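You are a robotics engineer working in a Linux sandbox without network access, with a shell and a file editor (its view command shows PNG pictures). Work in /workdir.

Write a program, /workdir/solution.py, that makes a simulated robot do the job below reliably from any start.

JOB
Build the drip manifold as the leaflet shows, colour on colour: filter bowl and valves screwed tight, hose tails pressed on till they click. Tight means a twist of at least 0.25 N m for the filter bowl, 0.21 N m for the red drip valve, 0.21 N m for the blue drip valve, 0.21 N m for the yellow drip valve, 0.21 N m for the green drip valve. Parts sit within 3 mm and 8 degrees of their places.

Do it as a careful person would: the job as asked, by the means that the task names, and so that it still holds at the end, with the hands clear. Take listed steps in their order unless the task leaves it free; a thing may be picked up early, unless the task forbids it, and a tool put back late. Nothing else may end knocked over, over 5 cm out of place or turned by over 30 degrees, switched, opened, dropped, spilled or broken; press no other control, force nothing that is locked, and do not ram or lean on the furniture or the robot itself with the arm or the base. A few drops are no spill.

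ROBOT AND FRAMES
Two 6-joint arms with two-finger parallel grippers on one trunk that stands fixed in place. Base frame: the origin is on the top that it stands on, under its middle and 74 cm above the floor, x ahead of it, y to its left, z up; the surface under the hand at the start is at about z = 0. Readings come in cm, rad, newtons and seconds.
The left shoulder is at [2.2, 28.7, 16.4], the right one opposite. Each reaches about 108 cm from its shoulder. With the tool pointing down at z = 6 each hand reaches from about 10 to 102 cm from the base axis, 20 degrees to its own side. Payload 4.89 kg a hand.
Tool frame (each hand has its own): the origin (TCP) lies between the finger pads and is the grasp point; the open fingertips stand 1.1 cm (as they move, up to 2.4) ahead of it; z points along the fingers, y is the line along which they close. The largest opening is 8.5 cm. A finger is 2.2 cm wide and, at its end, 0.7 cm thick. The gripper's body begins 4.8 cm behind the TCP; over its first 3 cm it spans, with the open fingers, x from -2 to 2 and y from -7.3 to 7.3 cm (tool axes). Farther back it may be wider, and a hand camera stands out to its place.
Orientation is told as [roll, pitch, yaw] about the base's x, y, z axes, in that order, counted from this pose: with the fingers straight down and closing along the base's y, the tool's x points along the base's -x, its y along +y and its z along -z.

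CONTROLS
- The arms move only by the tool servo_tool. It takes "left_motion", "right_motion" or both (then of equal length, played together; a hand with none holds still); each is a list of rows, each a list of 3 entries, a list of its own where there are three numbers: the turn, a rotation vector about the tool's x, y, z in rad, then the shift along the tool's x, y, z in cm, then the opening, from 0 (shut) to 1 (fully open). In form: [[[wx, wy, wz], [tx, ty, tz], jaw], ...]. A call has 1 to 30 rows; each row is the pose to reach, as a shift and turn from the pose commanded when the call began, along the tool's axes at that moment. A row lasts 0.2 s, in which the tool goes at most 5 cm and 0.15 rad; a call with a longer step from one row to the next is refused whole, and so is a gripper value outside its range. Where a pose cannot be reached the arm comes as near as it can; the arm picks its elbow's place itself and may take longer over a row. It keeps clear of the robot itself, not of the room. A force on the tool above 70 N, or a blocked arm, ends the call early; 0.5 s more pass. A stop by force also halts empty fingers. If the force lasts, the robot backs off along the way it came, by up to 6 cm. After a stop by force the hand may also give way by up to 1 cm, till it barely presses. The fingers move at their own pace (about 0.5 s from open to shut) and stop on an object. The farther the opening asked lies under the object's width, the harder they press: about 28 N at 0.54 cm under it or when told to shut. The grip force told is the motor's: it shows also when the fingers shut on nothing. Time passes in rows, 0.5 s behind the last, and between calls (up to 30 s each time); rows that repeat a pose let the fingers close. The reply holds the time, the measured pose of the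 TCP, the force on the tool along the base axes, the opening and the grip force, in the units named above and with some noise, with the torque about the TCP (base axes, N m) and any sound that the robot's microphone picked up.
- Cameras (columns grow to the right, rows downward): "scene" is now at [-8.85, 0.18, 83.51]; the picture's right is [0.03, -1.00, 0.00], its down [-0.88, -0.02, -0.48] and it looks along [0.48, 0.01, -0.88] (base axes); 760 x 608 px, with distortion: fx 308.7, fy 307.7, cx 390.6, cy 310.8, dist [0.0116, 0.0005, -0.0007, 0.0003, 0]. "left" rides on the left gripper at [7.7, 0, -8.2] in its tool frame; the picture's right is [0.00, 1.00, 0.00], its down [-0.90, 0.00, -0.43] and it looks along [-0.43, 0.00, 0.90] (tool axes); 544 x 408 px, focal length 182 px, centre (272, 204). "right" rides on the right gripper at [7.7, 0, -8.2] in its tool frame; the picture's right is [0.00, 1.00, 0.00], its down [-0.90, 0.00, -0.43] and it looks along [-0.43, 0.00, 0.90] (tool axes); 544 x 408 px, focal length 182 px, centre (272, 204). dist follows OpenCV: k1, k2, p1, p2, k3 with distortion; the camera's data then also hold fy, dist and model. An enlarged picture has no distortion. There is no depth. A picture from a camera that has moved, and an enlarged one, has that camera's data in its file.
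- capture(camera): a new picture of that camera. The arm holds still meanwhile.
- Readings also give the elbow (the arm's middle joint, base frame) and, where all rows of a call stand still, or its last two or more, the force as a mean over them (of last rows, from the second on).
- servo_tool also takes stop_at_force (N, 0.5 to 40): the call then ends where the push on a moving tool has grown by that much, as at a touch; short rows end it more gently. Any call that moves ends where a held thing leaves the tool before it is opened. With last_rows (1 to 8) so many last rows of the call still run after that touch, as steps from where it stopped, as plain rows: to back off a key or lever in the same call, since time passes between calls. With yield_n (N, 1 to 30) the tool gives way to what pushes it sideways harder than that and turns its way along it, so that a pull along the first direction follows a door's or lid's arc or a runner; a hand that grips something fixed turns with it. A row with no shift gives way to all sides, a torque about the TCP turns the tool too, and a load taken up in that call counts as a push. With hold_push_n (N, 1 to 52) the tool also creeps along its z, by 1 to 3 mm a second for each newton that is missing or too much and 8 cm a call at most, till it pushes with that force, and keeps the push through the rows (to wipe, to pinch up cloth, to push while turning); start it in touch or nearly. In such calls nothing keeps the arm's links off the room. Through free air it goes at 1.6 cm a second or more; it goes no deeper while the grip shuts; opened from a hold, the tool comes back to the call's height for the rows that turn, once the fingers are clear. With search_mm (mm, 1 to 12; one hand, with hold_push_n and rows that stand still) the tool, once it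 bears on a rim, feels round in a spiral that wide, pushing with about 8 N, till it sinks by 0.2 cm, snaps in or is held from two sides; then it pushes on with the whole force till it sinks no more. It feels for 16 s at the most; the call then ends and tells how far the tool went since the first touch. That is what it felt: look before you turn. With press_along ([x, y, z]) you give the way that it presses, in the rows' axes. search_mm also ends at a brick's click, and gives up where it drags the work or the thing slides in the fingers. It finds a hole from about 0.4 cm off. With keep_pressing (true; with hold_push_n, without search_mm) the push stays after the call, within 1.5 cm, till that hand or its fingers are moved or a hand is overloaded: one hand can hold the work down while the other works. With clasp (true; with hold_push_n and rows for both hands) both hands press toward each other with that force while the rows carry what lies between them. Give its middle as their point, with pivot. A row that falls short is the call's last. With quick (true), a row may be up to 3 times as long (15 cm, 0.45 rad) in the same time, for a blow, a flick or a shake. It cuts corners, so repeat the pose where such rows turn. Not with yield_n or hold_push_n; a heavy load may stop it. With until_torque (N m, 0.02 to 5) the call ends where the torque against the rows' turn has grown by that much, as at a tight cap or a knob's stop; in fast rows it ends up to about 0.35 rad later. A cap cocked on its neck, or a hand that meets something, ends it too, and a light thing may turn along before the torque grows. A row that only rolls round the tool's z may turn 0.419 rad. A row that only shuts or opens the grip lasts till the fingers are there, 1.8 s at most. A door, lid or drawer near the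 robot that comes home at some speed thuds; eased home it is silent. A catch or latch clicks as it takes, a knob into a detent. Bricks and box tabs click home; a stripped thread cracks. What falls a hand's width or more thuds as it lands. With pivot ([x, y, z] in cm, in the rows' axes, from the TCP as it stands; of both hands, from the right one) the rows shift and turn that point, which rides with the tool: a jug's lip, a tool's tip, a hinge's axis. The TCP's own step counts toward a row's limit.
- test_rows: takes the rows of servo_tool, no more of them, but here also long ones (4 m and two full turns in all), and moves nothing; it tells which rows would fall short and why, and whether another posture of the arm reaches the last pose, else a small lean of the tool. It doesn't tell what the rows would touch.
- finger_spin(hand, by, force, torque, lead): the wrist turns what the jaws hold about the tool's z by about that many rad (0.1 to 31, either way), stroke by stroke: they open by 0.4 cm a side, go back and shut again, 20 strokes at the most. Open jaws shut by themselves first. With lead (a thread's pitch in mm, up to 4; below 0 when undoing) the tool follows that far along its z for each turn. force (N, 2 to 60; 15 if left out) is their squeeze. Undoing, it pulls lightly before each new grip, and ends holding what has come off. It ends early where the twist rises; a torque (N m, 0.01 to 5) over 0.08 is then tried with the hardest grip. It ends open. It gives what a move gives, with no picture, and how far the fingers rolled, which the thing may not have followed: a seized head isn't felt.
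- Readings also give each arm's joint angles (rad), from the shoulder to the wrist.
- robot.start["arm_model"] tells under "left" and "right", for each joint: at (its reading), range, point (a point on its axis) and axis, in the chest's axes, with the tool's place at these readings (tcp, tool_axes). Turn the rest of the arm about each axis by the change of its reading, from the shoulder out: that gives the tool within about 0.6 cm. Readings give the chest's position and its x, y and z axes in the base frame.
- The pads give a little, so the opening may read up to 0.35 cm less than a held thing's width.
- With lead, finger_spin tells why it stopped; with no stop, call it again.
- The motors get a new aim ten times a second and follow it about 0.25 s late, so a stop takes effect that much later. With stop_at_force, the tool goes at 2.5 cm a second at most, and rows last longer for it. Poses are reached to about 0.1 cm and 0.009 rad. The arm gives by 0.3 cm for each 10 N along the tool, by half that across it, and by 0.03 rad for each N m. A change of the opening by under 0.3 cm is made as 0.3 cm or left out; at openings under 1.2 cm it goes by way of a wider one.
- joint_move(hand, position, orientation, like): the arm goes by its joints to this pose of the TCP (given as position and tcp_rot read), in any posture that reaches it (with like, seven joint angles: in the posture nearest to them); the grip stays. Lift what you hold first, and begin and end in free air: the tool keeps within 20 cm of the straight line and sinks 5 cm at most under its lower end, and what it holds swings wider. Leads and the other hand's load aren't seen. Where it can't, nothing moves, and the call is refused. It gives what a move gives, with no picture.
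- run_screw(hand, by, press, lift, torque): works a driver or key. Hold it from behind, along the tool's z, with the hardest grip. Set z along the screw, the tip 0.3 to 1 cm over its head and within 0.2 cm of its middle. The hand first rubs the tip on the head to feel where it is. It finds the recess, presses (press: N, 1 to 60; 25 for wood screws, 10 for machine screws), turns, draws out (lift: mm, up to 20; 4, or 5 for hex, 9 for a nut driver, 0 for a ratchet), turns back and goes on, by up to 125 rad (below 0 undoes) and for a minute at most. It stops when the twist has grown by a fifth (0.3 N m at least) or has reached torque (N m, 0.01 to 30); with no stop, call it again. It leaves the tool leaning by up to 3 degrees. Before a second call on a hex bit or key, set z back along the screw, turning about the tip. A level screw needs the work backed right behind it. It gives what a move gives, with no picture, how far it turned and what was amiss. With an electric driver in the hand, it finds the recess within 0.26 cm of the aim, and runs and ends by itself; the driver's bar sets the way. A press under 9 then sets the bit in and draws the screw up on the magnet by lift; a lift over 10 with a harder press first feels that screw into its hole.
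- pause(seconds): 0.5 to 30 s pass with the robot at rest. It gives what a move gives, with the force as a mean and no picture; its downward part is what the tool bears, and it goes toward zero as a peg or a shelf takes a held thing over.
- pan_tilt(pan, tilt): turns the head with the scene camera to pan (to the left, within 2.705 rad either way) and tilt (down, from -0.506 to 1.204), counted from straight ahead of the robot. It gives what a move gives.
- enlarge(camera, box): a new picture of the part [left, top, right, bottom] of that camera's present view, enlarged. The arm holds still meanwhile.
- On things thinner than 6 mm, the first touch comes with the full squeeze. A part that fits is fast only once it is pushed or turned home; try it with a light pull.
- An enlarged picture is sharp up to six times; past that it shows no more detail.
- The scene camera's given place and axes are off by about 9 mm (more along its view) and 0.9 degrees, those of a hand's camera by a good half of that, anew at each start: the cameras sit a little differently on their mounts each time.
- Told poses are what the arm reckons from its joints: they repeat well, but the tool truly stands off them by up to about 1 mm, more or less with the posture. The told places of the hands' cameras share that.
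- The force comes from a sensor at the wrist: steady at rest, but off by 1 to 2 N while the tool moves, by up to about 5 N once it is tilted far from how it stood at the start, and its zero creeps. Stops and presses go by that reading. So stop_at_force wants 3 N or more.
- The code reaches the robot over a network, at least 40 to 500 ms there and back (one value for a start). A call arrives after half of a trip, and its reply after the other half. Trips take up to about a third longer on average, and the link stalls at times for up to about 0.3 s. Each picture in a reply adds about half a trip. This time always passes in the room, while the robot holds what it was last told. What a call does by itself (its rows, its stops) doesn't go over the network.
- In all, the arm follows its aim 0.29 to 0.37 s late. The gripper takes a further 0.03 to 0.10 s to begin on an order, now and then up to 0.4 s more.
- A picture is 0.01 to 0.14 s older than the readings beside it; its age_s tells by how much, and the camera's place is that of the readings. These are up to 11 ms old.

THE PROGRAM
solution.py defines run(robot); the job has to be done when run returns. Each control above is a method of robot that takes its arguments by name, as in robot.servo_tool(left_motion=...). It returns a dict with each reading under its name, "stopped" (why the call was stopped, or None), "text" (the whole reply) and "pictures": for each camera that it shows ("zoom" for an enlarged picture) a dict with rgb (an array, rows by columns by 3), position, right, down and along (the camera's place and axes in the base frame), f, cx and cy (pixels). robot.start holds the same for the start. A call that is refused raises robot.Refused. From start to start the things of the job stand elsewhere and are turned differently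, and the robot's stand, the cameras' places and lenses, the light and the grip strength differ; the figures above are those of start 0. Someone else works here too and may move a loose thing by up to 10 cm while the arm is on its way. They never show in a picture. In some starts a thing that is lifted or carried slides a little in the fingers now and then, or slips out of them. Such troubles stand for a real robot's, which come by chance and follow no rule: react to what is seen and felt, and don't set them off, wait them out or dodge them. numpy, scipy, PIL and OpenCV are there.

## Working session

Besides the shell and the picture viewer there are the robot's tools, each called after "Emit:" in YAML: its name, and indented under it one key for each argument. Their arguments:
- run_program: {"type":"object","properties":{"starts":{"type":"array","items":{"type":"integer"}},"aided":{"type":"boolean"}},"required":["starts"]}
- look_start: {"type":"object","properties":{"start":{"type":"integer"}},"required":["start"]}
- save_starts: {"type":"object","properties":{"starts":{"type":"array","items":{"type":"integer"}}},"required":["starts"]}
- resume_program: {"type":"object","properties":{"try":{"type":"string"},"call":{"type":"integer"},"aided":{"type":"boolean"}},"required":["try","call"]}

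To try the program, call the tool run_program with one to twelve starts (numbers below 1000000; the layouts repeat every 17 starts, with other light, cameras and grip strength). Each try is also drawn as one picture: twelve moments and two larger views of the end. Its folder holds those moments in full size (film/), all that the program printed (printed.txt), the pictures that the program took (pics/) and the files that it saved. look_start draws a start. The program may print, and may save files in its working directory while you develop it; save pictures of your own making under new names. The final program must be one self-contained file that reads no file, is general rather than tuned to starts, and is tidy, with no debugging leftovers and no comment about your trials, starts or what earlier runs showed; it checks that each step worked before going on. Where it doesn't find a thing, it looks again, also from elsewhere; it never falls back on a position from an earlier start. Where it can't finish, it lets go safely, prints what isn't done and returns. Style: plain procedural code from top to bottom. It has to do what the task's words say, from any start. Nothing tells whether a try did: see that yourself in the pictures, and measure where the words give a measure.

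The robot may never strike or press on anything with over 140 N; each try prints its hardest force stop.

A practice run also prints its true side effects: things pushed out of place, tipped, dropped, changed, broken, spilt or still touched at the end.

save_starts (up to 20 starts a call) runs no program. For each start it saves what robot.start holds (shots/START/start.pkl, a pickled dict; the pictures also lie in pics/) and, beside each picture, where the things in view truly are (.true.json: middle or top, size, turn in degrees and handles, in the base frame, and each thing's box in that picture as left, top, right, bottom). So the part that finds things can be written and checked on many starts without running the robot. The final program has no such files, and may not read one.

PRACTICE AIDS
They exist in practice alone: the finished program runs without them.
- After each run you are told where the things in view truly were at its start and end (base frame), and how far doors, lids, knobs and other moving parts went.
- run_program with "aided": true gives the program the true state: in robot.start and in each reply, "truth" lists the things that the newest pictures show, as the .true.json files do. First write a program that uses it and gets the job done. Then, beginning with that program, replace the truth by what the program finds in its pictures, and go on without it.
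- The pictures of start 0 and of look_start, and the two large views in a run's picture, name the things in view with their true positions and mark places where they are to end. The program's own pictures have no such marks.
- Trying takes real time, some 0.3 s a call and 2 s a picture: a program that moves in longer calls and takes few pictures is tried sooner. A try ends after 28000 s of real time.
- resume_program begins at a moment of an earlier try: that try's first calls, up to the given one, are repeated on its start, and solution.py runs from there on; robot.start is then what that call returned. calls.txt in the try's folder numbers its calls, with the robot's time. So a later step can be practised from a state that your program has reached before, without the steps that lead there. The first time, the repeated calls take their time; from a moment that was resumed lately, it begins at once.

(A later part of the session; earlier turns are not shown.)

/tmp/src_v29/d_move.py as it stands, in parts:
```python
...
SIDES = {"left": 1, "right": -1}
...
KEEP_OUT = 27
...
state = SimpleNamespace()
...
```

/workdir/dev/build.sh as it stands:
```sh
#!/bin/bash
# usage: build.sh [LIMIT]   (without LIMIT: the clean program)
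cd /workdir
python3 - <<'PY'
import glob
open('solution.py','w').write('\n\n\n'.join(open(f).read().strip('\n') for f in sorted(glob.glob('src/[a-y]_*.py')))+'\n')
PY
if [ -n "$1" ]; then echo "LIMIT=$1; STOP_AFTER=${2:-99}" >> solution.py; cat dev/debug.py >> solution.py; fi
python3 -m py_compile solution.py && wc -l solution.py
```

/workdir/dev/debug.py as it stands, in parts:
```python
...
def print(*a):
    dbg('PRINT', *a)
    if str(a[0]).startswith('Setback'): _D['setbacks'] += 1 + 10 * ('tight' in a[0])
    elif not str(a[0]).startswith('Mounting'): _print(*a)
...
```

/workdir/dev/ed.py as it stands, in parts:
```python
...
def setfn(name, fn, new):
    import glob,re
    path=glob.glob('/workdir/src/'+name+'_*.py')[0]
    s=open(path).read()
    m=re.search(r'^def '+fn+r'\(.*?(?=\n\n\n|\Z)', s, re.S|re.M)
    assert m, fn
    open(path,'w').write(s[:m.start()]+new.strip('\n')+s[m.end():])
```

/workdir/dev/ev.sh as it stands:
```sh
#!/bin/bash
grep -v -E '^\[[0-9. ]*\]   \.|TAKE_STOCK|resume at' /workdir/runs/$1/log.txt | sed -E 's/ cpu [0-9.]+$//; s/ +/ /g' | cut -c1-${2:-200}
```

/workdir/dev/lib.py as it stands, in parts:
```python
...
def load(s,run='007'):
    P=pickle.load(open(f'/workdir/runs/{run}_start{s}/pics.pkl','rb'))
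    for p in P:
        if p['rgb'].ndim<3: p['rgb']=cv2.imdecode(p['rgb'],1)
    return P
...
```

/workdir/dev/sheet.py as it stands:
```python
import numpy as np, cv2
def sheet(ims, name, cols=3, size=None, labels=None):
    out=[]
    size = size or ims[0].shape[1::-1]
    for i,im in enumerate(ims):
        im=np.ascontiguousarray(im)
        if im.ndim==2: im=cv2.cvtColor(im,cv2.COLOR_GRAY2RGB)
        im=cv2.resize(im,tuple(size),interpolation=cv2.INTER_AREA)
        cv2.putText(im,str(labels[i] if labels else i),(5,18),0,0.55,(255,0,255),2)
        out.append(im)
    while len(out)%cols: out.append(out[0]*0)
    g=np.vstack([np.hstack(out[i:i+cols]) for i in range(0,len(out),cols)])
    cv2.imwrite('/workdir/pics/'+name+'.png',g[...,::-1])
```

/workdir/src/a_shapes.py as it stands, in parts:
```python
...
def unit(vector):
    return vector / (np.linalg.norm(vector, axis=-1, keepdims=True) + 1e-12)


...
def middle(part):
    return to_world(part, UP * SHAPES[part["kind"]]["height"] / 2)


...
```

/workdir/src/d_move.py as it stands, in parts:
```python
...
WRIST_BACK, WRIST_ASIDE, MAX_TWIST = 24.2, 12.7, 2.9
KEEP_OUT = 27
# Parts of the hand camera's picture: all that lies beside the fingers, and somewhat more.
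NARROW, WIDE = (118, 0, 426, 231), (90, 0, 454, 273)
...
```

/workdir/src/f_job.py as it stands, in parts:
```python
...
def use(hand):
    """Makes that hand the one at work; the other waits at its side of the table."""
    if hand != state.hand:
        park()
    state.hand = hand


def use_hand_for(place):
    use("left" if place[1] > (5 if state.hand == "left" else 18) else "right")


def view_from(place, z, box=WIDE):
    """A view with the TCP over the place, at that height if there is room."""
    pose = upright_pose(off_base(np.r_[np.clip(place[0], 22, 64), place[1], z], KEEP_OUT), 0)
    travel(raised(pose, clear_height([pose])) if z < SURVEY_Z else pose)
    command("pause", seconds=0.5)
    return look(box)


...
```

```bash
cd /workdir; cat > /tmp/e.py <<'EOF'
import sys; sys.path.insert(0,'dev'); from ed import *
sub('d','KEEP_OUT = 27\n','KEEP_OUT, ARM_REACH = 27, 79\n')
setfn('d','off_base','''
def off_base(position, least, most=np.inf):
    """The position, moved so that its distance from the arm's own base lies in that range."""
    outward = np.r_[position[:2] - state.bases[state.hand], 0]
    return position - outward + unit(outward) * np.clip(np.linalg.norm(outward), least, most)
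''')
sub('f','place[1], z], KEEP_OUT), 0)','place[1], z], KEEP_OUT, ARM_REACH), 0)')
setfn('f','use_hand_for','''
def use_hand_for(place):
    """Takes the hand on that side, or the other if the place lies too near the first one's base."""
    hand, other = sorted(SIDES, reverse=bool(place[1] < (5 if state.hand == "left" else 18)))
    own, far = (np.linalg.norm(place[:2] - state.bases[one]) for one in (hand, other))
    use(other if own < KEEP_OUT + 1 and far < ARM_REACH - 4 else hand)
''')
EOF
python3 /tmp/e.py; cat > /tmp/t.py <<'EOF'
import sys; sys.path.insert(0,'/workdir/dev')
from lib import *
W=pickle.load(open('/workdir/dev/w10.pkl','rb'))
for s in W:
    o=[]
    for p in W[s][2]:
        m=middle(p); d=[np.linalg.norm(m[:2]-(6,y)) for y in (42,-42)]
        if min(d)<29: o.append((p['kind'],m[:2].round(1),np.round(d,1)))
    print(s%17,o)
EOF
python3 /tmp/t.py; python3 dev/t9.py 2>&1 | cut -c1-330
```

```text
0 [('bowl', array([33.6, 38.4]), array([27.9, 85. ])), ('washer', array([29.8, 31. ]), array([26.2, 76.8]))]
1 [('washer', array([29.8, 41. ]), array([23.8, 86.3])), ('washer', array([29.8, 33.4]), array([25.3, 79.1]))]
2 [('washer', array([29.8, 31. ]), array([26.2, 76.7])), ('tail', array([ 30.4, -40.4]), array([85.9, 24.4])), ('tail', array([ 27.6, -24.8]), array([70.3, 27.6]))]
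3 [('washer', array([29.8, 41. ]), array([23.9, 86.4])), ('washer', array([29.8, 33.5]), array([25.3, 79.2]))]
5 [('washer', array([29.8, 33.4]), array([25.3, 79.1])), ('washer', array([29.8, 40.9]), array([23.8, 86.3])), ('tail', array([ 33.1, -36.7]), array([83.3, 27.6]))]
6 [('washer', array([28.9, 33.6]), array([24.4, 79. ])), ('washer', array([28.8, 41.2]), array([22.8, 86.2]))]
8 [('washer', array([29.8, 41. ]), array([23.8, 86.3])), ('washer', array([29.8, 33.5]), array([25.3, 79.1]))]
9 [('screen', array([31.2, 42.5]), array([25.2, 88.1])), ('washer', array([29.8, 31. ]), array([26.2, 76.7])), ('tail', array([ 30.6, -27.7]), array([73.9, 28.5]))]
12 [('washer', array([29.8, 31.1]), array([26.2, 76.9])), ('tail', array([ 32.4, -41.4]), array([87.5, 26.4]))]
13 [('screen', array([32.3, 38.9]), array([26.5, 85.1])), ('washer', array([29. , 31.5]), array([25.3, 77. ])), ('tail', array([ 32.3, -31.4]), array([78. , 28.3]))]
15 [('washer', array([29.7, 33.5]), array([25.2, 79.1])), ('washer', array([29.7, 41. ]), array([23.7, 86.3])), ('tail', array([ 30.6, -31.8]), array([77.8, 26.7]))]
16 [('washer', array([30.2, 33.6]), array([25.6, 79.4])), ('washer', array([30.2, 41.1]), array([24.2, 86.6])), ('tail', array([ 30.6, -28.1]), array([74.3, 28.2]))]
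34 0 10 rv 1.1w3.2/0.59/c4.1 ->(53,-48,t0.17) 0w3.2/0.00/c0.0 | gt -0.77w2.88/0.85/c4.7 ->(56,-30,t0.17) 0w2.88/0.00/c0.0 | bt -1.57w2.88/0.03/c5.8 ->(53,-48,t1.57) 1.1w2.88/0.47/c3.8 ->(53,-48,t0.17) 0w2.88/0.00/c0.0
35 1 10 gv 1.2w3.2/0.49/c5.3 ->(59,-24,t0.28) 0w3.2/0.00/c0.0 | yv -1.69w3.2/0.01/c5.8 ->(53,-48,t1.57) 1.1w3.2/0.47/c3.8 ->(53,-48,t0.17) 0w3.2/0.00/c0.0 | rv 1.1w3.2/0.59/c4.0 ->(53,-39,t0.17) 0w3.2/0.00/c0.0
36 2 4 
37 3 7 gv -0.77w3.2/0.88/c4.8 ->(59,-15,t0.17) 0w3.2/0.00/c0.0 | rv 1.1w3.2/0.49/c3.9 ->(59,-24,t0.17) 0w3.2/0.00/c0.0
39 5 10 gv -0.77w3.2/0.78/c4.2 ->(59,-18,t0.17) 0w3.2/0.00/c0.0 | yv -1.69w3.2/0.00/c5.8 ->(53,-39,t1.57) 1.1w3.2/0.47/c3.8 ->(53,-39,t0.17) 0w3.2/0.00/c0.0 | gt -1.57w2.88/0.08/c5.9 ->(50,-39,t1.57) 1.1w2.88/0.47/c3.8 ->(53,-39,t0.17) 0w2.88/0.00/c0.0
40 6 9 gv Nonew1.6/0.74/c14.7 ->(62,-30,t0.17) 0w3.2/0.00/c0.0 | yv -0.77w3.2/0.94/c4.5 ->(59,-18,t0.17) 0w3.2/0.00/c0.0 | bt -1.57w2.88/0.03/c5.8 ->(50,-39,t1.57) 1.1w2.88/0.47/c3.8 ->(50,-39,t0.17) 0w2.88/0.00/c0.0
42 8 10 yv 1.69w3.2/0.02/c5.8 ->(56,-36,t1.57) 1.1w3.2/0.47/c3.6 ->(56,-36,t0.17) 0w3.2/0.00/c0.0 | gt -1.57w2.88/0.01/c5.7 ->(50,-39,t1.57) 1.1w2.88/0.47/c3.8 ->(53,-39,t0.17) 0w2.88/0.00/c0.0 | bt -0.77w2.88/0.80/c4.6 ->(62,-24,t0.17) 0w2.88/0.00/c0.0
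43 9 4 
46 12 9 yv -1.69w3.2/0.00/c5.7 ->(53,-51,t1.57) 1.1w3.2/0.47/c3.8 ->(53,-51,t0.17) 0w3.2/0.00/c0.0 | bv Nonew5.8/0.12/c8.9 ->(59,-36,t1.57) 1.1w3.2/0.47/c3.7 ->(59,-36,t0.17) 0w3.2/0.00/c0.0
47 13 12 gv -0.77w3.2/0.91/c4.4 ->(59,-30,t0.17) 0w3.2/0.00/c0.0 | yv 1.1w3.2/0.54/c4.3 ->(56,-45,t0.17) 0w3.2/0.00/c0.0 | bv -1.57w3.2/0.12/c6.0 ->(59,-24,t1.57) 1.1w3.2/0.47/c3.8 ->(59,-24,t0.17) 0w3.2/0.00/c0.0 | bt -1.57w2.88/0.02/c5.7 ->(53,-48,t1.57) 1.1w2.88/0.47/c3.8 ->(53,-48,t0.17) 0w2.88/0.00/c0.0
49 15 7 ws 1.1w2.76/0.40/c4.7 ->(59,45,t0.17) 0w2.76/0.00/c0.0 | bv 0.35w3.2/0.35/c2.6 | bt 1.1w2.88/0.50/c3.9 ->(56,-36,t0.17) 0w2.88/0.00/c0.0
50 16 6 rv 1.1w3.2/0.55/c4.0 ->(59,-24,t0.17) 0w3.2/0.00/c0.0
```

```bash
cd /workdir; dev/build.sh 3400
```

```text
1751 solution.py
```

Emit:
run_program:
  starts: [105,106,107,108,109,111,112,113,114,115,116,117]
  aided: true

```text
start 105: the program ran to its end; ended at 1606 s after 897 calls; force stops 0; side effects: none; picture: runs/030_start105/film.png
truly, at the start (base frame, cm): manifold board middle [32.3, 12.0, 4.0], turned -90.0 degrees; filter seal middle [44.8, 33.5, 1.9], turned -90.0 degrees; filter screen middle [49.5, 54.8, 3.7], turned -44.0 degrees; valve washer middle [36.8, 41.0, 1.9], turned -90.0 degrees; valve washer middle [36.8, 33.5, 1.9], turned -90.0 degrees; valve washer middle [29.8, 41.0, 1.9], turned -90.0 degrees; valve washer middle [29.8, 33.5, 1.9], turned -90.0 degrees; filter bowl middle [36.2, 51.2, 4.3], turned 105.0 degrees; red drip valve middle [56.4, -25.1, 1.5], turned -140.0 degrees; red hose tail middle [29.7, -16.6, 3.4], turned -67.0 degrees; blue drip valve middle [45.6, 11.5, 2.9], turned 95.0 degrees; blue hose tail middle [33.7, -25.4, 3.4], turned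 -19.0 degrees; yellow drip valve middle [42.9, -29.8, 3.8], turned -166.0 degrees; yellow hose tail middle [36.1, -10.7, 3.4], turned 8.0 degrees; green drip valve middle [55.6, -17.3, 1.4], turned 89.0 degrees; green hose tail middle [36.8, -19.3, 3.4], turned -19.0 degrees
truly, at the end (base frame, cm): manifold board middle [32.2, 11.7, 4.0], turned -88.0 degrees; filter seal middle [36.5, 18.5, 6.4], turned -93.0 degrees; filter screen middle [36.5, 18.4, 9.0], turned 18.0 degrees; valve washer middle [29.2, 1.7, 6.4], turned 152.0 degrees; valve washer middle [28.4, 21.4, 6.4], turned 16.0 degrees; valve washer middle [28.9, 8.3, 6.4], turned 151.0 degrees; valve washer middle [28.7, 14.9, 6.4], turned 77.0 degrees; filter bowl middle [36.5, 18.5, 10.0], turned 144.0 degrees; red drip valve middle [28.4, 21.5, 9.5], turned 176.0 degrees; red hose tail middle [28.4, 21.4, 13.1], turned -8.0 degrees; blue drip valve middle [28.7, 14.9, 9.5], turned 131.0 degrees; blue hose tail middle [28.7, 14.9, 13.1], turned 56.0 degrees; yellow drip valve middle [28.9, 8.3, 9.5], turned 157.0 degrees; yellow hose tail middle [28.9, 8.3, 13.1], turned -109.0 degrees; green drip valve middle [29.2, 1.7, 9.5], turned 168.0 degrees; green hose tail middle [29.2, 1.7, 13.1], turned -121.0 degrees
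The manifold is built.
real 2153 cpu 47 pics 165 setbacks 1 mounted 15

start 106: the program ran to its end; ended at 1442 s after 919 calls; force stops 0; side effects: none; picture: runs/030_start106/film.png
truly, at the start (base frame, cm): manifold board middle [32.3, 3.2, 4.0], turned -90.0 degrees; filter seal middle [44.8, 23.5, 1.9], turned -90.0 degrees; filter screen middle [41.6, 36.1, 3.7], turned 14.0 degrees; valve washer middle [36.8, 31.0, 1.9], turned -90.0 degrees; valve washer middle [36.8, 23.5, 1.9], turned -90.0 degrees; valve washer middle [29.8, 31.0, 1.9], turned -90.0 degrees; valve washer middle [29.8, 23.5, 1.9], turned -90.0 degrees; filter bowl middle [49.6, 46.9, 3.9], turned -15.0 degrees; red drip valve middle [38.3, -39.1, 3.8], turned 103.0 degrees; red hose tail middle [28.7, -26.5, 3.4], turned 116.0 degrees; blue drip valve middle [46.5, -2.2, 2.9], turned -163.0 degrees; blue hose tail middle [37.4, -33.0, 3.4], turned -75.0 degrees; yellow drip valve middle [56.6, -38.9, 1.4], turned 58.0 degrees; yellow hose tail middle [38.6, -20.7, 3.4], turned -172.0 degrees; green drip valve middle [44.7, -24.6, 3.8], turned -90.0 degrees; green hose tail middle [55.8, -23.8, 1.3], turned -41.0 degrees
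truly, at the end (base frame, cm): manifold board middle [31.8, 3.3, 4.0], turned -91.0 degrees; filter seal middle [36.5, 9.9, 6.4], turned -82.0 degrees; filter screen middle [36.5, 9.8, 9.0], turned 88.0 degrees; valve washer middle [28.3, 0.1, 6.4], turned 177.0 degrees; valve washer middle [28.7, 13.2, 6.4], turned 72.0 degrees; valve washer middle [28.3, -6.5, 6.4], turned 177.0 degrees; filter bowl middle [36.6, 9.8, 10.0], turned 35.0 degrees; red drip valve middle [28.6, 13.3, 9.5], turned 180.0 degrees; red hose tail middle [28.6, 13.3, 13.1], turned -36.0 degrees; blue drip valve middle [28.6, 6.7, 9.5], turned 142.0 degrees; blue hose tail middle [28.5, 6.7, 13.1], turned 13.0 degrees; yellow drip valve middle [28.4, 0.0, 9.5], turned -3.0 degrees; yellow hose tail middle [28.4, 0.1, 13.1], turned 81.0 degrees; green drip valve middle [28.3, -6.5, 9.5], turned 170.0 degrees; green hose tail middle [28.3, -6.5, 13.1], turned 177.0 degrees; brown shorts middle [31.1, -58.2, 3.2], its own corners (two of the hem, then the upper outer ends) [[26.8, -54.3, 0.1], [28.8, -65.0, 0.1], [31.6, -66.1, 2.3], [22.5, -55.0, 0.1]], the middle of its top edge [32.5, -66.2, 5.1], 21% lying open
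The manifold is built.
real 1938 cpu 46 pics 163 setbacks 0 mounted 15

start 107: the program ran to its end; ended at 1616 s after 1061 calls; force stops 0; side effects: none; picture: runs/030_start107/film.png
truly, at the start (base frame, cm): manifold board middle [39.2, 12.8, 4.0], turned -83.0 degrees; filter seal middle [44.8, 33.5, 1.9], turned -90.0 degrees; filter screen middle [37.2, 47.2, 3.7], turned 79.0 degrees; valve washer middle [36.8, 41.0, 1.9], turned -90.0 degrees; valve washer middle [36.8, 33.5, 1.9], turned -90.0 degrees; valve washer middle [29.8, 41.0, 1.9], turned -90.0 degrees; valve washer middle [29.8, 33.5, 1.9], turned -90.0 degrees; filter bowl middle [37.9, 54.8, 4.3], turned -132.0 degrees; red drip valve middle [31.3, -22.9, 3.8], turned 74.0 degrees; red hose tail middle [34.0, -11.8, 3.4], turned -100.0 degrees; blue drip valve middle [44.7, -7.8, 3.8], turned -90.0 degrees; blue hose tail middle [44.1, -18.8, 3.4], turned -90.0 degrees; yellow drip valve middle [41.4, -34.9, 1.4], turned 6.0 degrees; yellow hose tail middle [37.1, -6.8, 3.4], turned -63.0 degrees; green drip valve middle [54.7, -17.8, 1.7], turned 107.0 degrees; green hose tail middle [33.0, -36.5, 1.6], turned -179.0 degrees
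truly, at the end (base frame, cm): manifold board middle [38.8, 12.7, 4.0], turned -84.0 degrees; filter seal middle [42.6, 19.8, 6.4], turned 85.0 degrees; filter screen middle [42.6, 19.8, 9.0], turned 130.0 degrees; valve washer middle [36.5, 2.5, 6.4], turned 171.0 degrees; valve washer middle [35.7, 9.0, 6.4], turned 171.0 degrees; valve washer middle [34.3, 22.2, 6.4], turned 19.0 degrees; filter bowl middle [42.6, 19.8, 10.0], turned -90.0 degrees; red drip valve middle [34.3, 22.3, 9.5], turned -176.0 degrees; red hose tail middle [34.3, 22.2, 13.1], turned -34.0 degrees; blue drip valve middle [35.0, 15.6, 9.5], turned -49.0 degrees; blue hose tail middle [35.0, 15.6, 13.1], turned -8.0 degrees; yellow drip valve middle [35.8, 9.1, 9.5], turned 160.0 degrees; yellow hose tail middle [35.7, 9.1, 13.1], turned 150.0 degrees; green drip valve middle [36.4, 2.4, 9.5], turned -17.0 degrees; green hose tail middle [36.4, 2.5, 13.1], turned -38.0 degrees; brown shorts middle [31.1, -48.2, 3.2], its own corners (two of the hem, then the upper outer ends) [[26.8, -44.3, 0.1], [28.8, -55.0, 0.1], [31.6, -56.1, 2.3], [22.5, -45.0, 0.1]], the middle of its top edge [32.4, -56.2, 5.1], 21% lying open
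The manifold is built.
real 2317 cpu 58 pics 185 setbacks 1 mounted 15

start 108: the program ran to its end; ended at 1528 s after 973 calls; force stops 0; side effects: none; picture: runs/030_start108/film.png
truly, at the start (base frame, cm): manifold board middle [32.5, 12.7, 4.0], turned -91.0 degrees; filter seal middle [44.0, 34.0, 1.9], turned -89.0 degrees; filter screen middle [51.3, 42.6, 2.8], turned -19.0 degrees; valve washer middle [35.9, 41.3, 1.9], turned -89.0 degrees; valve washer middle [36.0, 33.8, 1.9], turned -89.0 degrees; valve washer middle [28.9, 41.2, 1.9], turned -89.0 degrees; valve washer middle [29.0, 33.7, 1.9], turned -89.0 degrees; filter bowl middle [32.3, 54.9, 4.3], turned 140.0 degrees; red drip valve middle [46.5, -11.0, 3.8], turned 16.0 degrees; red hose tail middle [41.4, -15.6, 3.4], turned 12.0 degrees; blue drip valve middle [45.9, 0.9, 2.9], turned -49.0 degrees; blue hose tail middle [34.5, -35.8, 1.5], turned -10.0 degrees; yellow drip valve middle [55.9, -19.5, 1.4], turned 62.0 degrees; yellow hose tail middle [29.0, -16.1, 3.4], turned -33.0 degrees; green drip valve middle [59.0, -11.3, 1.4], turned 42.0 degrees; green hose tail middle [41.9, -23.9, 3.4], turned 109.0 degrees
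truly, at the end (base frame, cm): manifold board middle [31.8, 12.9, 4.0], turned -93.0 degrees; filter seal middle [36.7, 19.3, 6.4], turned -92.0 degrees; filter screen middle [36.8, 19.2, 9.0], turned 52.0 degrees; valve washer middle [28.3, 9.8, 6.4], turned 150.0 degrees; valve washer middle [27.8, 3.2, 6.4], turned 160.0 degrees; valve washer middle [29.1, 23.0, 6.4], turned 11.0 degrees; filter bowl middle [36.8, 19.3, 10.0], turned 173.0 degrees; red drip valve middle [29.0, 23.0, 9.5], turned 32.0 degrees; red hose tail middle [29.0, 23.0, 13.1], turned 84.0 degrees; blue drip valve middle [28.6, 16.4, 9.5], turned -31.0 degrees; blue hose tail middle [28.6, 16.4, 13.1], turned -79.0 degrees; yellow drip valve middle [28.3, 9.9, 9.5], turned 157.0 degrees; yellow hose tail middle [28.2, 9.8, 13.1], turned -157.0 degrees; green drip valve middle [27.8, 3.2, 9.5], turned -9.0 degrees; green hose tail middle [27.9, 3.3, 13.1], turned 9.0 degrees; brown shorts middle [31.1, -48.2, 3.2], its own corners (two of the hem, then the upper outer ends) [[26.8, -44.3, 0.1], [28.8, -55.0, 0.1], [31.6, -56.1, 2.3], [22.5, -45.0, 0.1]], the middle of its top edge [32.4, -56.2, 5.1], 21% lying open
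The manifold is built.
real 2184 cpu 58 pics 174 setbacks 1 mounted 15

start 109: the program ran to its end; ended at 1697 s after 945 calls; force stops 0; side effects: none; picture: runs/030_start109/film.png
truly, at the start (base frame, cm): manifold board middle [32.3, 2.0, 4.0], turned -90.0 degrees; filter seal middle [44.8, 23.5, 1.9], turned -90.0 degrees; filter screen middle [48.8, 33.3, 3.7], turned 30.0 degrees; valve washer middle [36.8, 31.0, 1.9], turned -90.0 degrees; valve washer middle [36.8, 23.5, 1.9], turned -90.0 degrees; valve washer middle [29.8, 31.0, 1.9], turned -90.0 degrees; valve washer middle [29.8, 23.5, 1.9], turned -90.0 degrees; filter bowl middle [38.0, 41.0, 4.3], turned -55.0 degrees; red drip valve middle [54.2, -24.3, 1.4], turned 81.0 degrees; red hose tail middle [38.3, -24.2, 3.4], turned 39.0 degrees; blue drip valve middle [47.8, -6.0, 2.9], turned -148.0 degrees; blue hose tail middle [55.4, -37.8, 1.3], turned 96.0 degrees; yellow drip valve middle [30.9, -36.8, 3.8], turned 10.0 degrees; yellow hose tail middle [29.2, -16.7, 3.4], turned -2.0 degrees; green drip valve middle [38.8, -36.6, 3.8], turned 65.0 degrees; green hose tail middle [37.6, -31.2, 3.4], turned 44.0 degrees
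truly, at the end (base frame, cm): manifold board middle [32.5, 1.7, 4.0], turned -89.0 degrees; filter seal middle [36.9, 8.4, 6.4], turned -80.0 degrees; filter screen middle [37.0, 8.3, 9.0], turned 121.0 degrees; valve washer middle [29.2, -8.3, 6.4], turned 180.0 degrees; valve washer middle [29.1, -1.7, 6.4], turned -166.0 degrees; valve washer middle [29.0, 11.5, 6.4], turned 45.0 degrees; filter bowl middle [37.0, 8.3, 10.0], turned 12.0 degrees; red drip valve middle [29.0, 11.5, 9.5], turned 21.0 degrees; red hose tail middle [28.9, 11.5, 13.1], turned 114.0 degrees; blue drip valve middle [29.0, 4.9, 9.5], turned -52.0 degrees; blue hose tail middle [29.0, 4.9, 13.1], turned -64.0 degrees; yellow drip valve middle [29.1, -1.7, 9.5], turned -30.0 degrees; yellow hose tail middle [29.1, -1.7, 13.1], turned -152.0 degrees; green drip valve middle [29.2, -8.3, 9.5], turned -3.0 degrees; green hose tail middle [29.2, -8.3, 13.1], turned -45.0 degrees; brown shorts middle [31.1, -58.2, 3.2], its own corners (two of the hem, then the upper outer ends) [[26.8, -54.3, 0.1], [28.8, -65.0, 0.1], [31.6, -66.1, 2.3], [22.5, -55.0, 0.1]], the middle of its top edge [32.4, -66.2, 5.1], 21% lying open
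The manifold is built.
real 2326 cpu 51 pics 168 setbacks 0 mounted 15

start 111: the program ran to its end; ended at 1492 s after 839 calls; force stops 0; side effects: none; picture: runs/030_start111/film.png
truly, at the start (base frame, cm): manifold board middle [32.3, 2.0, 4.0], turned -90.0 degrees; filter seal middle [44.8, 23.5, 1.9], turned -90.0 degrees; filter screen middle [31.2, 42.5, 3.7], turned -108.0 degrees; valve washer middle [36.8, 31.0, 1.9], turned -90.0 degrees; valve washer middle [36.8, 23.5, 1.9], turned -90.0 degrees; valve washer middle [29.8, 31.0, 1.9], turned -90.0 degrees; valve washer middle [29.8, 23.5, 1.9], turned -90.0 degrees; filter bowl middle [46.1, 46.7, 4.1], turned 12.0 degrees; red drip valve middle [42.6, -29.8, 3.8], turned -146.0 degrees; red hose tail middle [37.1, -26.5, 3.4], turned 77.0 degrees; blue drip valve middle [47.8, -18.6, 3.8], turned 116.0 degrees; blue hose tail middle [30.5, -27.9, 3.4], turned 126.0 degrees; yellow drip valve middle [46.9, -40.7, 3.8], turned 88.0 degrees; yellow hose tail middle [34.2, -20.8, 3.4], turned 29.0 degrees; green drip valve middle [34.3, -33.5, 3.8], turned 103.0 degrees; green hose tail middle [56.5, -26.6, 2.5], turned -100.0 degrees
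truly, at the end (base frame, cm): manifold board middle [31.8, 2.3, 4.0], turned -90.0 degrees; filter seal middle [36.3, 9.0, 6.4], turned -79.0 degrees; valve washer middle [28.4, -1.0, 6.4], turned 179.0 degrees; valve washer middle [28.5, -7.6, 6.4], turned -166.0 degrees; valve washer middle [28.4, 12.2, 6.4], turned 44.0 degrees; filter bowl middle [36.4, 9.0, 10.0], turned 15.0 degrees; red drip valve middle [28.4, 12.1, 9.5], turned 11.0 degrees; red hose tail middle [28.3, 12.2, 13.1], turned 167.0 degrees; blue drip valve middle [28.4, 5.7, 9.5], turned 151.0 degrees; blue hose tail middle [28.4, 5.6, 13.1], turned -144.0 degrees; yellow drip valve middle [28.4, -1.1, 9.5], turned 4.0 degrees; yellow hose tail middle [28.4, -1.0, 13.1], turned -46.0 degrees; green drip valve middle [28.4, -7.7, 9.5], turned -25.0 degrees; green hose tail middle [28.4, -7.6, 13.1], turned 125.0 degrees; brown shorts middle [31.1, -58.2, 3.2], its own corners (two of the hem, then the upper outer ends) [[26.8, -54.3, 0.1], [28.8, -65.0, 0.1], [31.6, -66.1, 2.3], [22.5, -55.0, 0.1]], the middle of its top edge [32.5, -66.2, 5.1], 21% lying open; filter parts board middle [33.3, 32.0, 1.1], turned -90.0 degrees
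The manifold is built.
real 1921 cpu 39 pics 150 setbacks 0 mounted 15

start 112: the program ran to its end; ended at 1382 s after 864 calls; force stops 0; side effects: none; picture: runs/030_start112/film.png
truly, at the start (base frame, cm): manifold board middle [32.3, 12.0, 4.0], turned -90.0 degrees; filter seal middle [44.8, 33.5, 1.9], turned -90.0 degrees; filter screen middle [37.9, 50.9, 3.7], turned -78.0 degrees; valve washer middle [36.8, 41.0, 1.9], turned -90.0 degrees; valve washer middle [36.8, 33.5, 1.9], turned -90.0 degrees; valve washer middle [29.8, 41.0, 1.9], turned -90.0 degrees; valve washer middle [29.8, 33.5, 1.9], turned -90.0 degrees; filter bowl middle [44.8, 56.9, 4.0], turned 109.0 degrees; red drip valve middle [47.8, -21.3, 3.8], turned -7.0 degrees; red hose tail middle [38.6, -10.4, 3.4], turned -8.0 degrees; blue drip valve middle [48.2, -5.4, 3.8], turned -107.0 degrees; blue hose tail middle [30.5, -27.7, 3.4], turned -171.0 degrees; yellow drip valve middle [55.5, -31.3, 1.7], turned 85.0 degrees; yellow hose tail middle [30.5, -8.4, 3.4], turned -21.0 degrees; green drip valve middle [44.7, -14.6, 3.8], turned -90.0 degrees; green hose tail middle [38.0, -21.8, 3.4], turned -66.0 degrees
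truly, at the end (base frame, cm): manifold board middle [32.8, 11.0, 4.0], turned -90.0 degrees; filter seal middle [37.4, 17.6, 6.4], turned -90.0 degrees; filter screen middle [37.4, 17.5, 9.0], turned -33.0 degrees; valve washer middle [29.4, 20.8, 6.4], turned 14.0 degrees; valve washer middle [29.4, 1.1, 6.4], turned 163.0 degrees; valve washer middle [29.4, 7.6, 6.4], turned 148.0 degrees; valve washer middle [29.5, 14.2, 6.4], turned 75.0 degrees; filter bowl middle [37.4, 17.5, 10.0], turned 128.0 degrees; red drip valve middle [29.5, 20.8, 9.5], turned 28.0 degrees; red hose tail middle [29.5, 20.9, 13.1], turned 52.0 degrees; blue drip valve middle [29.4, 14.2, 9.5], turned -45.0 degrees; blue hose tail middle [29.4, 14.3, 13.1], turned -81.0 degrees; yellow drip valve middle [29.4, 7.6, 9.5], turned -4.0 degrees; yellow hose tail middle [29.4, 7.7, 13.1], turned -169.0 degrees; green drip valve middle [29.3, 1.1, 9.5], turned -175.0 degrees; green hose tail middle [29.3, 1.1, 13.1], turned -171.0 degrees
The manifold is built.
real 1840 cpu 43 pics 155 setbacks 0 mounted 15

start 113: the program ran to its end; ended at 1324 s after 911 calls; force stops 0; side effects: none; picture: runs/030_start113/film.png
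truly, at the start (base frame, cm): manifold board middle [32.3, 2.0, 4.0], turned -90.0 degrees; filter seal middle [44.8, 23.5, 1.9], turned -90.0 degrees; filter screen middle [42.0, 33.8, 3.7], turned 101.0 degrees; valve washer middle [36.8, 31.0, 1.9], turned -90.0 degrees; valve washer middle [36.8, 23.5, 1.9], turned -90.0 degrees; valve washer middle [29.8, 31.0, 1.9], turned -90.0 degrees; valve washer middle [29.8, 23.5, 1.9], turned -90.0 degrees; filter bowl middle [45.7, 47.3, 4.0], turned 91.0 degrees; red drip valve middle [32.4, -32.2, 3.8], turned -13.0 degrees; red hose tail middle [29.9, -25.3, 3.4], turned 105.0 degrees; blue drip valve middle [47.7, -9.7, 2.9], turned 174.0 degrees; blue hose tail middle [46.6, -21.3, 3.4], turned -1.0 degrees; yellow drip valve middle [46.5, -40.3, 3.8], turned -157.0 degrees; yellow hose tail middle [29.8, -18.7, 3.4], turned -68.0 degrees; green drip valve middle [54.9, -27.5, 1.5], turned -105.0 degrees; green hose tail middle [38.0, -28.3, 3.4], turned 180.0 degrees
truly, at the end (base frame, cm): manifold board middle [31.9, 2.1, 4.0], turned -90.0 degrees; filter seal middle [36.4, 8.7, 6.4], turned -75.0 degrees; filter screen middle [36.4, 8.7, 9.0], turned -170.0 degrees; valve washer middle [28.5, 5.4, 6.4], turned -31.0 degrees; valve washer middle [28.6, -7.9, 6.4], turned -165.0 degrees; valve washer middle [28.5, -1.3, 6.4], turned 180.0 degrees; valve washer middle [28.5, 11.9, 6.4], turned 44.0 degrees; filter bowl middle [36.4, 8.7, 10.0], turned 139.0 degrees; red drip valve middle [28.5, 11.9, 9.5], turned 21.0 degrees; red hose tail middle [28.4, 12.0, 13.1], turned -180.0 degrees; blue drip valve middle [28.5, 5.5, 9.5], turned 165.0 degrees; blue hose tail middle [28.5, 5.4, 13.1], turned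 104.0 degrees; yellow drip valve middle [28.5, -1.1, 9.5], turned 150.0 degrees; yellow hose tail middle [28.5, -1.2, 13.1], turned 158.0 degrees; green drip valve middle [28.5, -7.9, 9.5], turned -33.0 degrees; green hose tail middle [28.5, -7.8, 13.1], turned 90.0 degrees
The manifold is built.
real 1773 cpu 44 pics 160 setbacks 1 mounted 15

start 114: the program ran to its end; ended at 1519 s after 959 calls; force stops 0; side effects: none; picture: runs/030_start114/film.png
truly, at the start (base frame, cm): manifold board middle [32.4, 3.0, 4.0], turned -89.0 degrees; filter seal middle [44.8, 23.5, 1.9], turned -90.0 degrees; filter screen middle [51.3, 43.0, 2.8], turned 41.0 degrees; valve washer middle [36.8, 31.0, 1.9], turned -90.0 degrees; valve washer middle [36.8, 23.5, 1.9], turned -90.0 degrees; valve washer middle [29.8, 31.0, 1.9], turned -90.0 degrees; valve washer middle [29.8, 23.5, 1.9], turned -90.0 degrees; filter bowl middle [51.7, 35.4, 3.9], turned -72.0 degrees; red drip valve middle [32.9, -29.2, 3.8], turned 145.0 degrees; red hose tail middle [30.2, -17.8, 3.4], turned 108.0 degrees; blue drip valve middle [43.6, -8.5, 1.4], turned 157.0 degrees; blue hose tail middle [32.4, -41.5, 3.4], turned -45.0 degrees; yellow drip valve middle [44.7, -47.5, 1.4], turned 24.0 degrees; yellow hose tail middle [41.1, -19.6, 3.4], turned 170.0 degrees; green drip valve middle [37.8, -39.4, 3.8], turned -17.0 degrees; green hose tail middle [39.5, -28.3, 3.4], turned -149.0 degrees
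truly, at the end (base frame, cm): manifold board middle [32.0, 3.3, 4.0], turned -90.0 degrees; filter seal middle [36.6, 9.9, 6.4], turned -81.0 degrees; filter screen middle [36.6, 9.9, 9.0], turned 70.0 degrees; valve washer middle [28.6, -6.6, 6.4], turned 180.0 degrees; valve washer middle [28.6, 0.0, 6.4], turned 179.0 degrees; valve washer middle [28.7, 6.6, 6.4], turned -31.0 degrees; valve washer middle [28.7, 13.2, 6.4], turned 29.0 degrees; filter bowl middle [36.7, 9.9, 10.0], turned 9.0 degrees; red drip valve middle [28.6, 13.3, 9.5], turned -150.0 degrees; red hose tail middle [28.7, 13.2, 13.1], turned 167.0 degrees; blue drip valve middle [28.6, 6.6, 9.5], turned -35.0 degrees; blue hose tail middle [28.6, 6.6, 13.1], turned 74.0 degrees; yellow drip valve middle [28.6, 0.1, 9.5], turned 167.0 degrees; yellow hose tail middle [28.6, 0.0, 13.1], turned 65.0 degrees; green drip valve middle [28.6, -6.5, 9.5], turned 167.0 degrees; green hose tail middle [28.6, -6.6, 13.1], turned 121.0 degrees
The manifold is built.
real 1997 cpu 53 pics 174 setbacks 1 mounted 15

start 115: the program ran to its end; ended at 1859 s after 1016 calls; force stops 0; side effects: none; picture: runs/030_start115/film.png
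truly, at the start (base frame, cm): manifold board middle [32.3, 2.0, 4.0], turned -90.0 degrees; filter seal middle [43.9, 23.6, 1.9], turned -91.0 degrees; filter screen middle [32.3, 39.0, 3.7], turned 175.0 degrees; valve washer middle [36.0, 31.3, 1.9], turned -91.0 degrees; valve washer middle [35.9, 23.8, 1.9], turned -91.0 degrees; valve washer middle [29.0, 31.5, 1.9], turned -91.0 degrees; valve washer middle [28.9, 24.0, 1.9], turned -91.0 degrees; filter bowl middle [50.9, 38.6, 4.0], turned 68.0 degrees; red drip valve middle [38.8, -31.5, 3.8], turned 84.0 degrees; red hose tail middle [40.5, -16.8, 3.4], turned 100.0 degrees; blue drip valve middle [46.5, -9.2, 1.4], turned -130.0 degrees; blue hose tail middle [37.9, -46.5, 1.4], turned 4.0 degrees; yellow drip valve middle [55.9, -41.2, 1.4], turned 114.0 degrees; yellow hose tail middle [29.9, -15.2, 3.4], turned -4.0 degrees; green drip valve middle [55.3, -30.9, 1.5], turned -123.0 degrees; green hose tail middle [32.1, -31.2, 3.4], turned -169.0 degrees
truly, at the end (base frame, cm): manifold board middle [31.9, 1.8, 4.0], turned -91.0 degrees; filter seal middle [36.5, 8.3, 6.4], turned -79.0 degrees; filter screen middle [36.5, 8.3, 9.0], turned -111.0 degrees; valve washer middle [28.4, -1.4, 6.4], turned 176.0 degrees; valve washer middle [28.5, 5.1, 6.4], turned -19.0 degrees; valve washer middle [28.7, 11.7, 6.4], turned 42.0 degrees; filter bowl middle [36.6, 8.3, 10.0], turned 132.0 degrees; red drip valve middle [28.6, 11.8, 9.5], turned -168.0 degrees; red hose tail middle [28.6, 11.8, 13.1], turned -156.0 degrees; blue drip valve middle [28.6, 5.2, 9.5], turned 156.0 degrees; blue hose tail middle [28.5, 5.2, 13.1], turned 40.0 degrees; yellow drip valve middle [28.4, -1.4, 9.5], turned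 154.0 degrees; yellow hose tail middle [28.4, -1.4, 13.1], turned -156.0 degrees; green drip valve middle [28.3, -8.1, 9.5], turned -2.0 degrees; green hose tail middle [28.3, -8.0, 13.1], turned 100.0 degrees; brown shorts middle [31.1, -58.2, 3.2], its own corners (two of the hem, then the upper outer ends) [[26.8, -54.3, 0.1], [28.8, -65.0, 0.1], [31.6, -66.1, 2.3], [22.5, -55.0, 0.1]], the middle of its top edge [32.5, -66.2, 5.1], 21% lying open
The manifold is built.
real 2324 cpu 93 pics 190 setbacks 0 mounted 15

start 116: the program ran to its end; ended at 1205 s after 836 calls; force stops 0; side effects: none; picture: runs/030_start116/film.png
truly, at the start (base frame, cm): manifold board middle [32.3, 12.0, 4.0], turned -90.0 degrees; filter seal middle [44.8, 33.5, 1.9], turned -90.0 degrees; filter screen middle [49.3, 39.7, 3.7], turned 15.0 degrees; valve washer middle [36.8, 41.0, 1.9], turned -90.0 degrees; valve washer middle [36.8, 33.5, 1.9], turned -90.0 degrees; valve washer middle [29.8, 41.0, 1.9], turned -90.0 degrees; valve washer middle [29.8, 33.5, 1.9], turned -90.0 degrees; filter bowl middle [33.3, 51.6, 4.3], turned -4.0 degrees; red drip valve middle [45.6, -17.8, 3.8], turned -153.0 degrees; red hose tail middle [31.7, -15.5, 3.4], turned 44.0 degrees; blue drip valve middle [48.4, -8.9, 3.8], turned -176.0 degrees; blue hose tail middle [38.4, -20.8, 3.4], turned -14.0 degrees; yellow drip valve middle [41.7, -30.6, 3.8], turned -35.0 degrees; yellow hose tail middle [39.4, -8.2, 3.4], turned -26.0 degrees; green drip valve middle [30.6, -26.9, 3.8], turned -52.0 degrees; green hose tail middle [48.5, -28.1, 3.4], turned 49.0 degrees
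truly, at the end (base frame, cm): manifold board middle [32.3, 11.5, 4.0], turned -89.0 degrees; filter seal middle [36.7, 18.2, 6.4], turned -88.0 degrees; filter screen middle [36.7, 18.2, 9.0], turned 90.0 degrees; valve washer middle [29.1, 1.6, 6.4], turned 165.0 degrees; valve washer middle [28.9, 14.7, 6.4], turned -45.0 degrees; valve washer middle [29.0, 8.1, 6.4], turned 150.0 degrees; valve washer middle [28.7, 21.3, 6.4], turned 16.0 degrees; filter bowl middle [36.8, 18.2, 10.0], turned 32.0 degrees; red drip valve middle [28.7, 21.3, 9.5], turned 5.0 degrees; red hose tail middle [28.7, 21.4, 13.1], turned 105.0 degrees; blue drip valve middle [28.9, 14.8, 9.5], turned 86.0 degrees; blue hose tail middle [28.8, 14.8, 13.1], turned 63.0 degrees; yellow drip valve middle [28.9, 8.2, 9.5], turned -176.0 degrees; yellow hose tail middle [28.9, 8.2, 13.1], turned -130.0 degrees; green drip valve middle [29.1, 1.6, 9.5], turned 180.0 degrees; green hose tail middle [29.1, 1.6, 13.1], turned -40.0 degrees
The manifold is built.
real 1655 cpu 38 pics 150 setbacks 0 mounted 15

start 117: the program ran to its end; ended at 1630 s after 968 calls; force stops 0; side effects: none; picture: runs/030_start117/film.png
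truly, at the start (base frame, cm): manifold board middle [32.3, 12.0, 4.0], turned -90.0 degrees; filter seal middle [44.8, 33.5, 1.9], turned -90.0 degrees; filter screen middle [54.0, 54.7, 1.4], turned -89.0 degrees; valve washer middle [36.8, 41.0, 1.9], turned -90.0 degrees; valve washer middle [36.8, 33.5, 1.9], turned -90.0 degrees; valve washer middle [29.8, 41.0, 1.9], turned -90.0 degrees; valve washer middle [29.8, 33.5, 1.9], turned -90.0 degrees; filter bowl middle [39.4, 48.0, 4.3], turned -91.0 degrees; red drip valve middle [47.0, -22.6, 3.8], turned 16.0 degrees; red hose tail middle [41.8, -11.2, 3.4], turned -19.0 degrees; blue drip valve middle [44.8, 17.6, 2.9], turned -38.0 degrees; blue hose tail middle [54.2, -32.5, 1.5], turned -120.0 degrees; yellow drip valve middle [42.2, -28.9, 3.8], turned -12.0 degrees; yellow hose tail middle [37.5, -5.7, 3.4], turned -3.0 degrees; green drip valve middle [47.3, -12.8, 3.8], turned 78.0 degrees; green hose tail middle [30.6, -31.8, 3.4], turned -136.0 degrees
truly, at the end (base frame, cm): manifold board middle [33.0, 12.5, 4.0], turned -91.0 degrees; filter seal middle [37.9, 18.9, 6.4], turned -89.0 degrees; filter screen middle [37.7, 18.9, 9.0], turned -106.0 degrees; valve washer middle [29.7, 15.8, 6.4], turned -47.0 degrees; valve washer middle [29.4, 2.6, 6.4], turned 163.0 degrees; valve washer middle [29.9, 22.4, 6.4], turned 14.0 degrees; filter bowl middle [37.8, 19.0, 10.0], turned -41.0 degrees; red drip valve middle [29.9, 22.4, 9.5], turned 30.0 degrees; red hose tail middle [29.8, 22.4, 13.1], turned 39.0 degrees; blue drip valve middle [29.6, 15.8, 9.5], turned -68.0 degrees; blue hose tail middle [29.7, 15.8, 13.1], turned -163.0 degrees; yellow drip valve middle [29.5, 9.3, 9.5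], turned -176.0 degrees; yellow hose tail middle [29.5, 9.2, 13.1], turned -169.0 degrees; green drip valve middle [29.3, 2.6, 9.5], turned -24.0 degrees; green hose tail middle [29.4, 2.6, 13.1], turned 132.0 degrees; brown shorts middle [31.1, -48.2, 3.2], its own corners (two of the hem, then the upper outer ends) [[26.8, -44.3, 0.1], [28.8, -55.0, 0.1], [31.6, -56.1, 2.3], [22.5, -45.0, 0.1]], the middle of its top edge [32.4, -56.2, 5.1], 21% lying open
The manifold is built.
real 2102 cpu 49 pics 172 setbacks 1 mounted 15
```

```bash
cd /workdir; cp -r src /tmp/src_v30; for s in 105 107 108 113 114 117; do echo "== $s"; dev/ev.sh 030_start$s 150 | grep -B3 -A3 Setback; done; for d in runs/030_*; do grep -o "TIGHTEN [0-9.]*" $d/log.txt | cut -d' ' -f2 | tr '\n' ' '; echo; done; grep -h "SEEN_ON_PLACE" runs/030_*/log.txt | grep -E "washer|screen" | sed -E 's/.*(washer|screen).*like ([0-9.]+) ERR \[ *([-0-9. ]+)\] ttilt ([0-9]+).*/\1 \2 \3 \4/' | awk '{n[$1]++; for(i=3;i<=5;i++){a=$i<0?-$i:$i; if(a>m[$1])m[$1]=a}; if($6>t[$1])t[$1]=$6} END{for(k in n)print k,n[k],m[k],t[k]}'
```

```text
== 105
[695 1280.0] PRINT Mounting the green tail.
[701 1291.3] LOCATE green tail mid [ 36.83 -19.22 3.4 ] tilt 0.0 like 0.89 ERR [0.03 0.08 0. ] ttilt 0
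[702 1291.3] PLAN_GRASP slant 0 w 2.88 cost 0.0 at [ 36.83 -19.22 4.2 ] lean [ 0. -0. 0.] twist -0.04
[705 1296.6] PRINT Setback: it is no longer where it was
[726 1328.1] LOCATE green tail mid [ 43.01 -16.22 3.33] tilt 0.0 like 0.89 ERR [ 0.01 0.08 -0.07] ttilt 0
[727 1328.1] PLAN_GRASP slant 0 w 2.88 cost 0.0 at [ 43.01 -16.22 4.13] lean [ 0. -0. 0.] twist -0.06
[736 1345.7] PICK inhand [0.02 0.01 3.3 ] [-0. -0. -1.]
== 107
[801 1260.0] PICK inhand [-1.36 0. 2.1 ] [ 0.89 -0. -0.45]
[802 1260.0] CHECK_GRIP green tail mid [ 52.71 -44.86 4.32] tilt 91.0 like 0.47 ERR [-0.09 -0.06 -0.08] ttilt 91 inhand [-1.45 0.02 2.09] [ 0.89 0. -0
[803 1260.0] PLAN_SET_DOWN at [ 54.13 -45.5 2.63] lean [0.36 0.86 0. ] part tilt 0.17
[804 1264.7] PRINT Setback: it slipped out of the fingers
[825 1291.8] LOCATE green tail mid [ 49.44 -44.06 1.3 ] tilt 104.9 like 0.91 ERR [ 0.04 -0.06 0. ] ttilt 104
[826 1291.8] PLAN_GRASP slant 1.9 w 2.88 cost 5.9 at [ 49.31 -45.07 2.89] lean [ 0.07 -0.01 0. ] twist -1.30
[838 1311.4] PICK inhand [-1.39 0. 0.86] [ 0.95 -0. 0.32]
== 108
[720 1165.3] PICK inhand [0.03 0.02 3.24] [-0.01 -0.01 -1. ]
[724 1170.9] CHECK_BOARD [31.78 12.98 -0. ] yaw -3.60 TRUE [31.8, 12.9, 4.0] -93.0 support 0.87
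[725 1170.9] CHECK_GRIP green tail mid [27.66 3.42 17.68] tilt 1.3 like 0.70 ERR [-0.04 0.22 0.28] ttilt 0 inhand [ 0.17 -0.04 5.66] [ 0.02 -0. -1. ] 
[725 1170.9] PRINT Setback: it has shifted in the fingers
[727 1173.4] CHECK_GRIP green tail mid [27.64 3.41 17.65] tilt 1.5 like 0.73 ERR [-0.06 0.21 0.25] ttilt 0 inhand [ 0.16 -0.06 5.69] [ 0.02 -0. -1. ] 
[728 1173.4] PLAN_SET_DOWN at [ 59.16 -17.74 5.69] lean [-0.02 0.01 0. ] part tilt 0.00
[739 1194.1] LOCATE green tail mid [ 59.1 -17.77 2.41] tilt 0.0 like 0.80 ERR [ 0. 0.03 -0.09] ttilt 0
== 113
[795 1169.8] PRINT Mounting the blue tail.
[801 1178.6] LOCATE blue tail mid [ 46.57 -21.26 3.35] tilt 0.0 like 0.87 ERR [-0.03 0.04 -0.05] ttilt 0
[802 1178.6] PLAN_GRASP slant 0 w 2.88 cost 0.0 at [ 46.57 -21.26 4.15] lean [0. 0. 0.] twist 0.07
[808 1187.8] PRINT Setback: something is in the way of the fingers
[826 1209.1] LOCATE blue tail mid [ 43.95 -19.73 3.35] tilt 0.0 like 0.86 ERR [ 0.05 0.07 -0.05] ttilt 0
[827 1209.1] PLAN_GRASP slant 0 w 2.88 cost 2.2 at [ 43.95 -19.73 4.14] lean [ 0. -0. 0.] twist -0.50
[836 1222.9] PICK inhand [ 0.02 -0. 3.27] [-0. 0. -1.]
== 114
[368 561.1] PRINT Mounting the green valve.
[376 574.6] LOCATE green valve mid [ 37.71 -39.31 3.79] tilt 0.0 like 0.80 ERR [-0.09 0.09 -0.01] ttilt 0
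[377 574.6] PLAN_GRASP slant 0 w 3.2 cost 0.1 at [ 37.71 -39.31 4.15] lean [ 0. -0. 0.] twist 1.37
[380 580.3] PRINT Setback: it is no longer where it was
[401 608.5] LOCATE green valve mid [ 40.92 -35.55 3.81] tilt 0.0 like 0.85 ERR [-0.08 0.15 0.01] ttilt 0
[402 608.5] PLAN_GRASP slant 0 w 3.2 cost 0.1 at [ 40.92 -35.55 4.18] lean [ 0. -0. 0.] twist 0.97
[411 624.4] PICK inhand [0.04 0. 3.24] [ 0. -0. -1.]
== 117
[662 1123.6] PRINT Mounting the red valve.
[668 1133.9] LOCATE red valve mid [ 46.92 -22.47 3.8 ] tilt 0.0 like 0.88 ERR [-0.08 0.13 0. ] ttilt 0
[669 1133.9] PLAN_GRASP slant 0 w 3.2 cost 0.1 at [ 46.92 -22.47 4.17] lean [ 0. -0. 0.] twist -1.21
[675 1144.7] PRINT Setback: something is in the way of the fingers
[693 1170.0] LOCATE red valve mid [ 45.19 -24.98 3.8 ] tilt 0.0 like 0.89 ERR [-0.01 0.12 -0. ] ttilt 0
[694 1170.0] PLAN_GRASP slant 0 w 3.2 cost 0.7 at [ 45.19 -24.98 4.16] lean [ 0. -0. 0.] twist 1.46
[706 1191.5] PICK inhand [0.03 0.01 3.26] [ 0. -0. -1.]
0.50 0.47 0.47 0.51 0.45 
0.03 0.70 0.43 0.46 0.41 0.53 
0.68 0.45 0.04 0.44 0.27 0.44 0.05 0.06 0.38 
0.61 0.41 0.39 0.43 0.43 
0.57 0.06 0.47 0.45 0.43 0.40 
0.92 0.41 0.46 0.45 0.40 
0.74 0.42 0.40 0.44 0.49 
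0.81 0.53 0.39 0.39 0.43 
0.50 0.02 0.62 0.40 0.04 0.46 0.48 
0.67 0.67 0.41 0.46 0.48 
0.73 0.42 0.42 0.42 0.49 
0.59 0.53 0.07 0.45 0.04 0.06 0.41 0.49 
screen 12 0.16 
washer 48 0.24 
```

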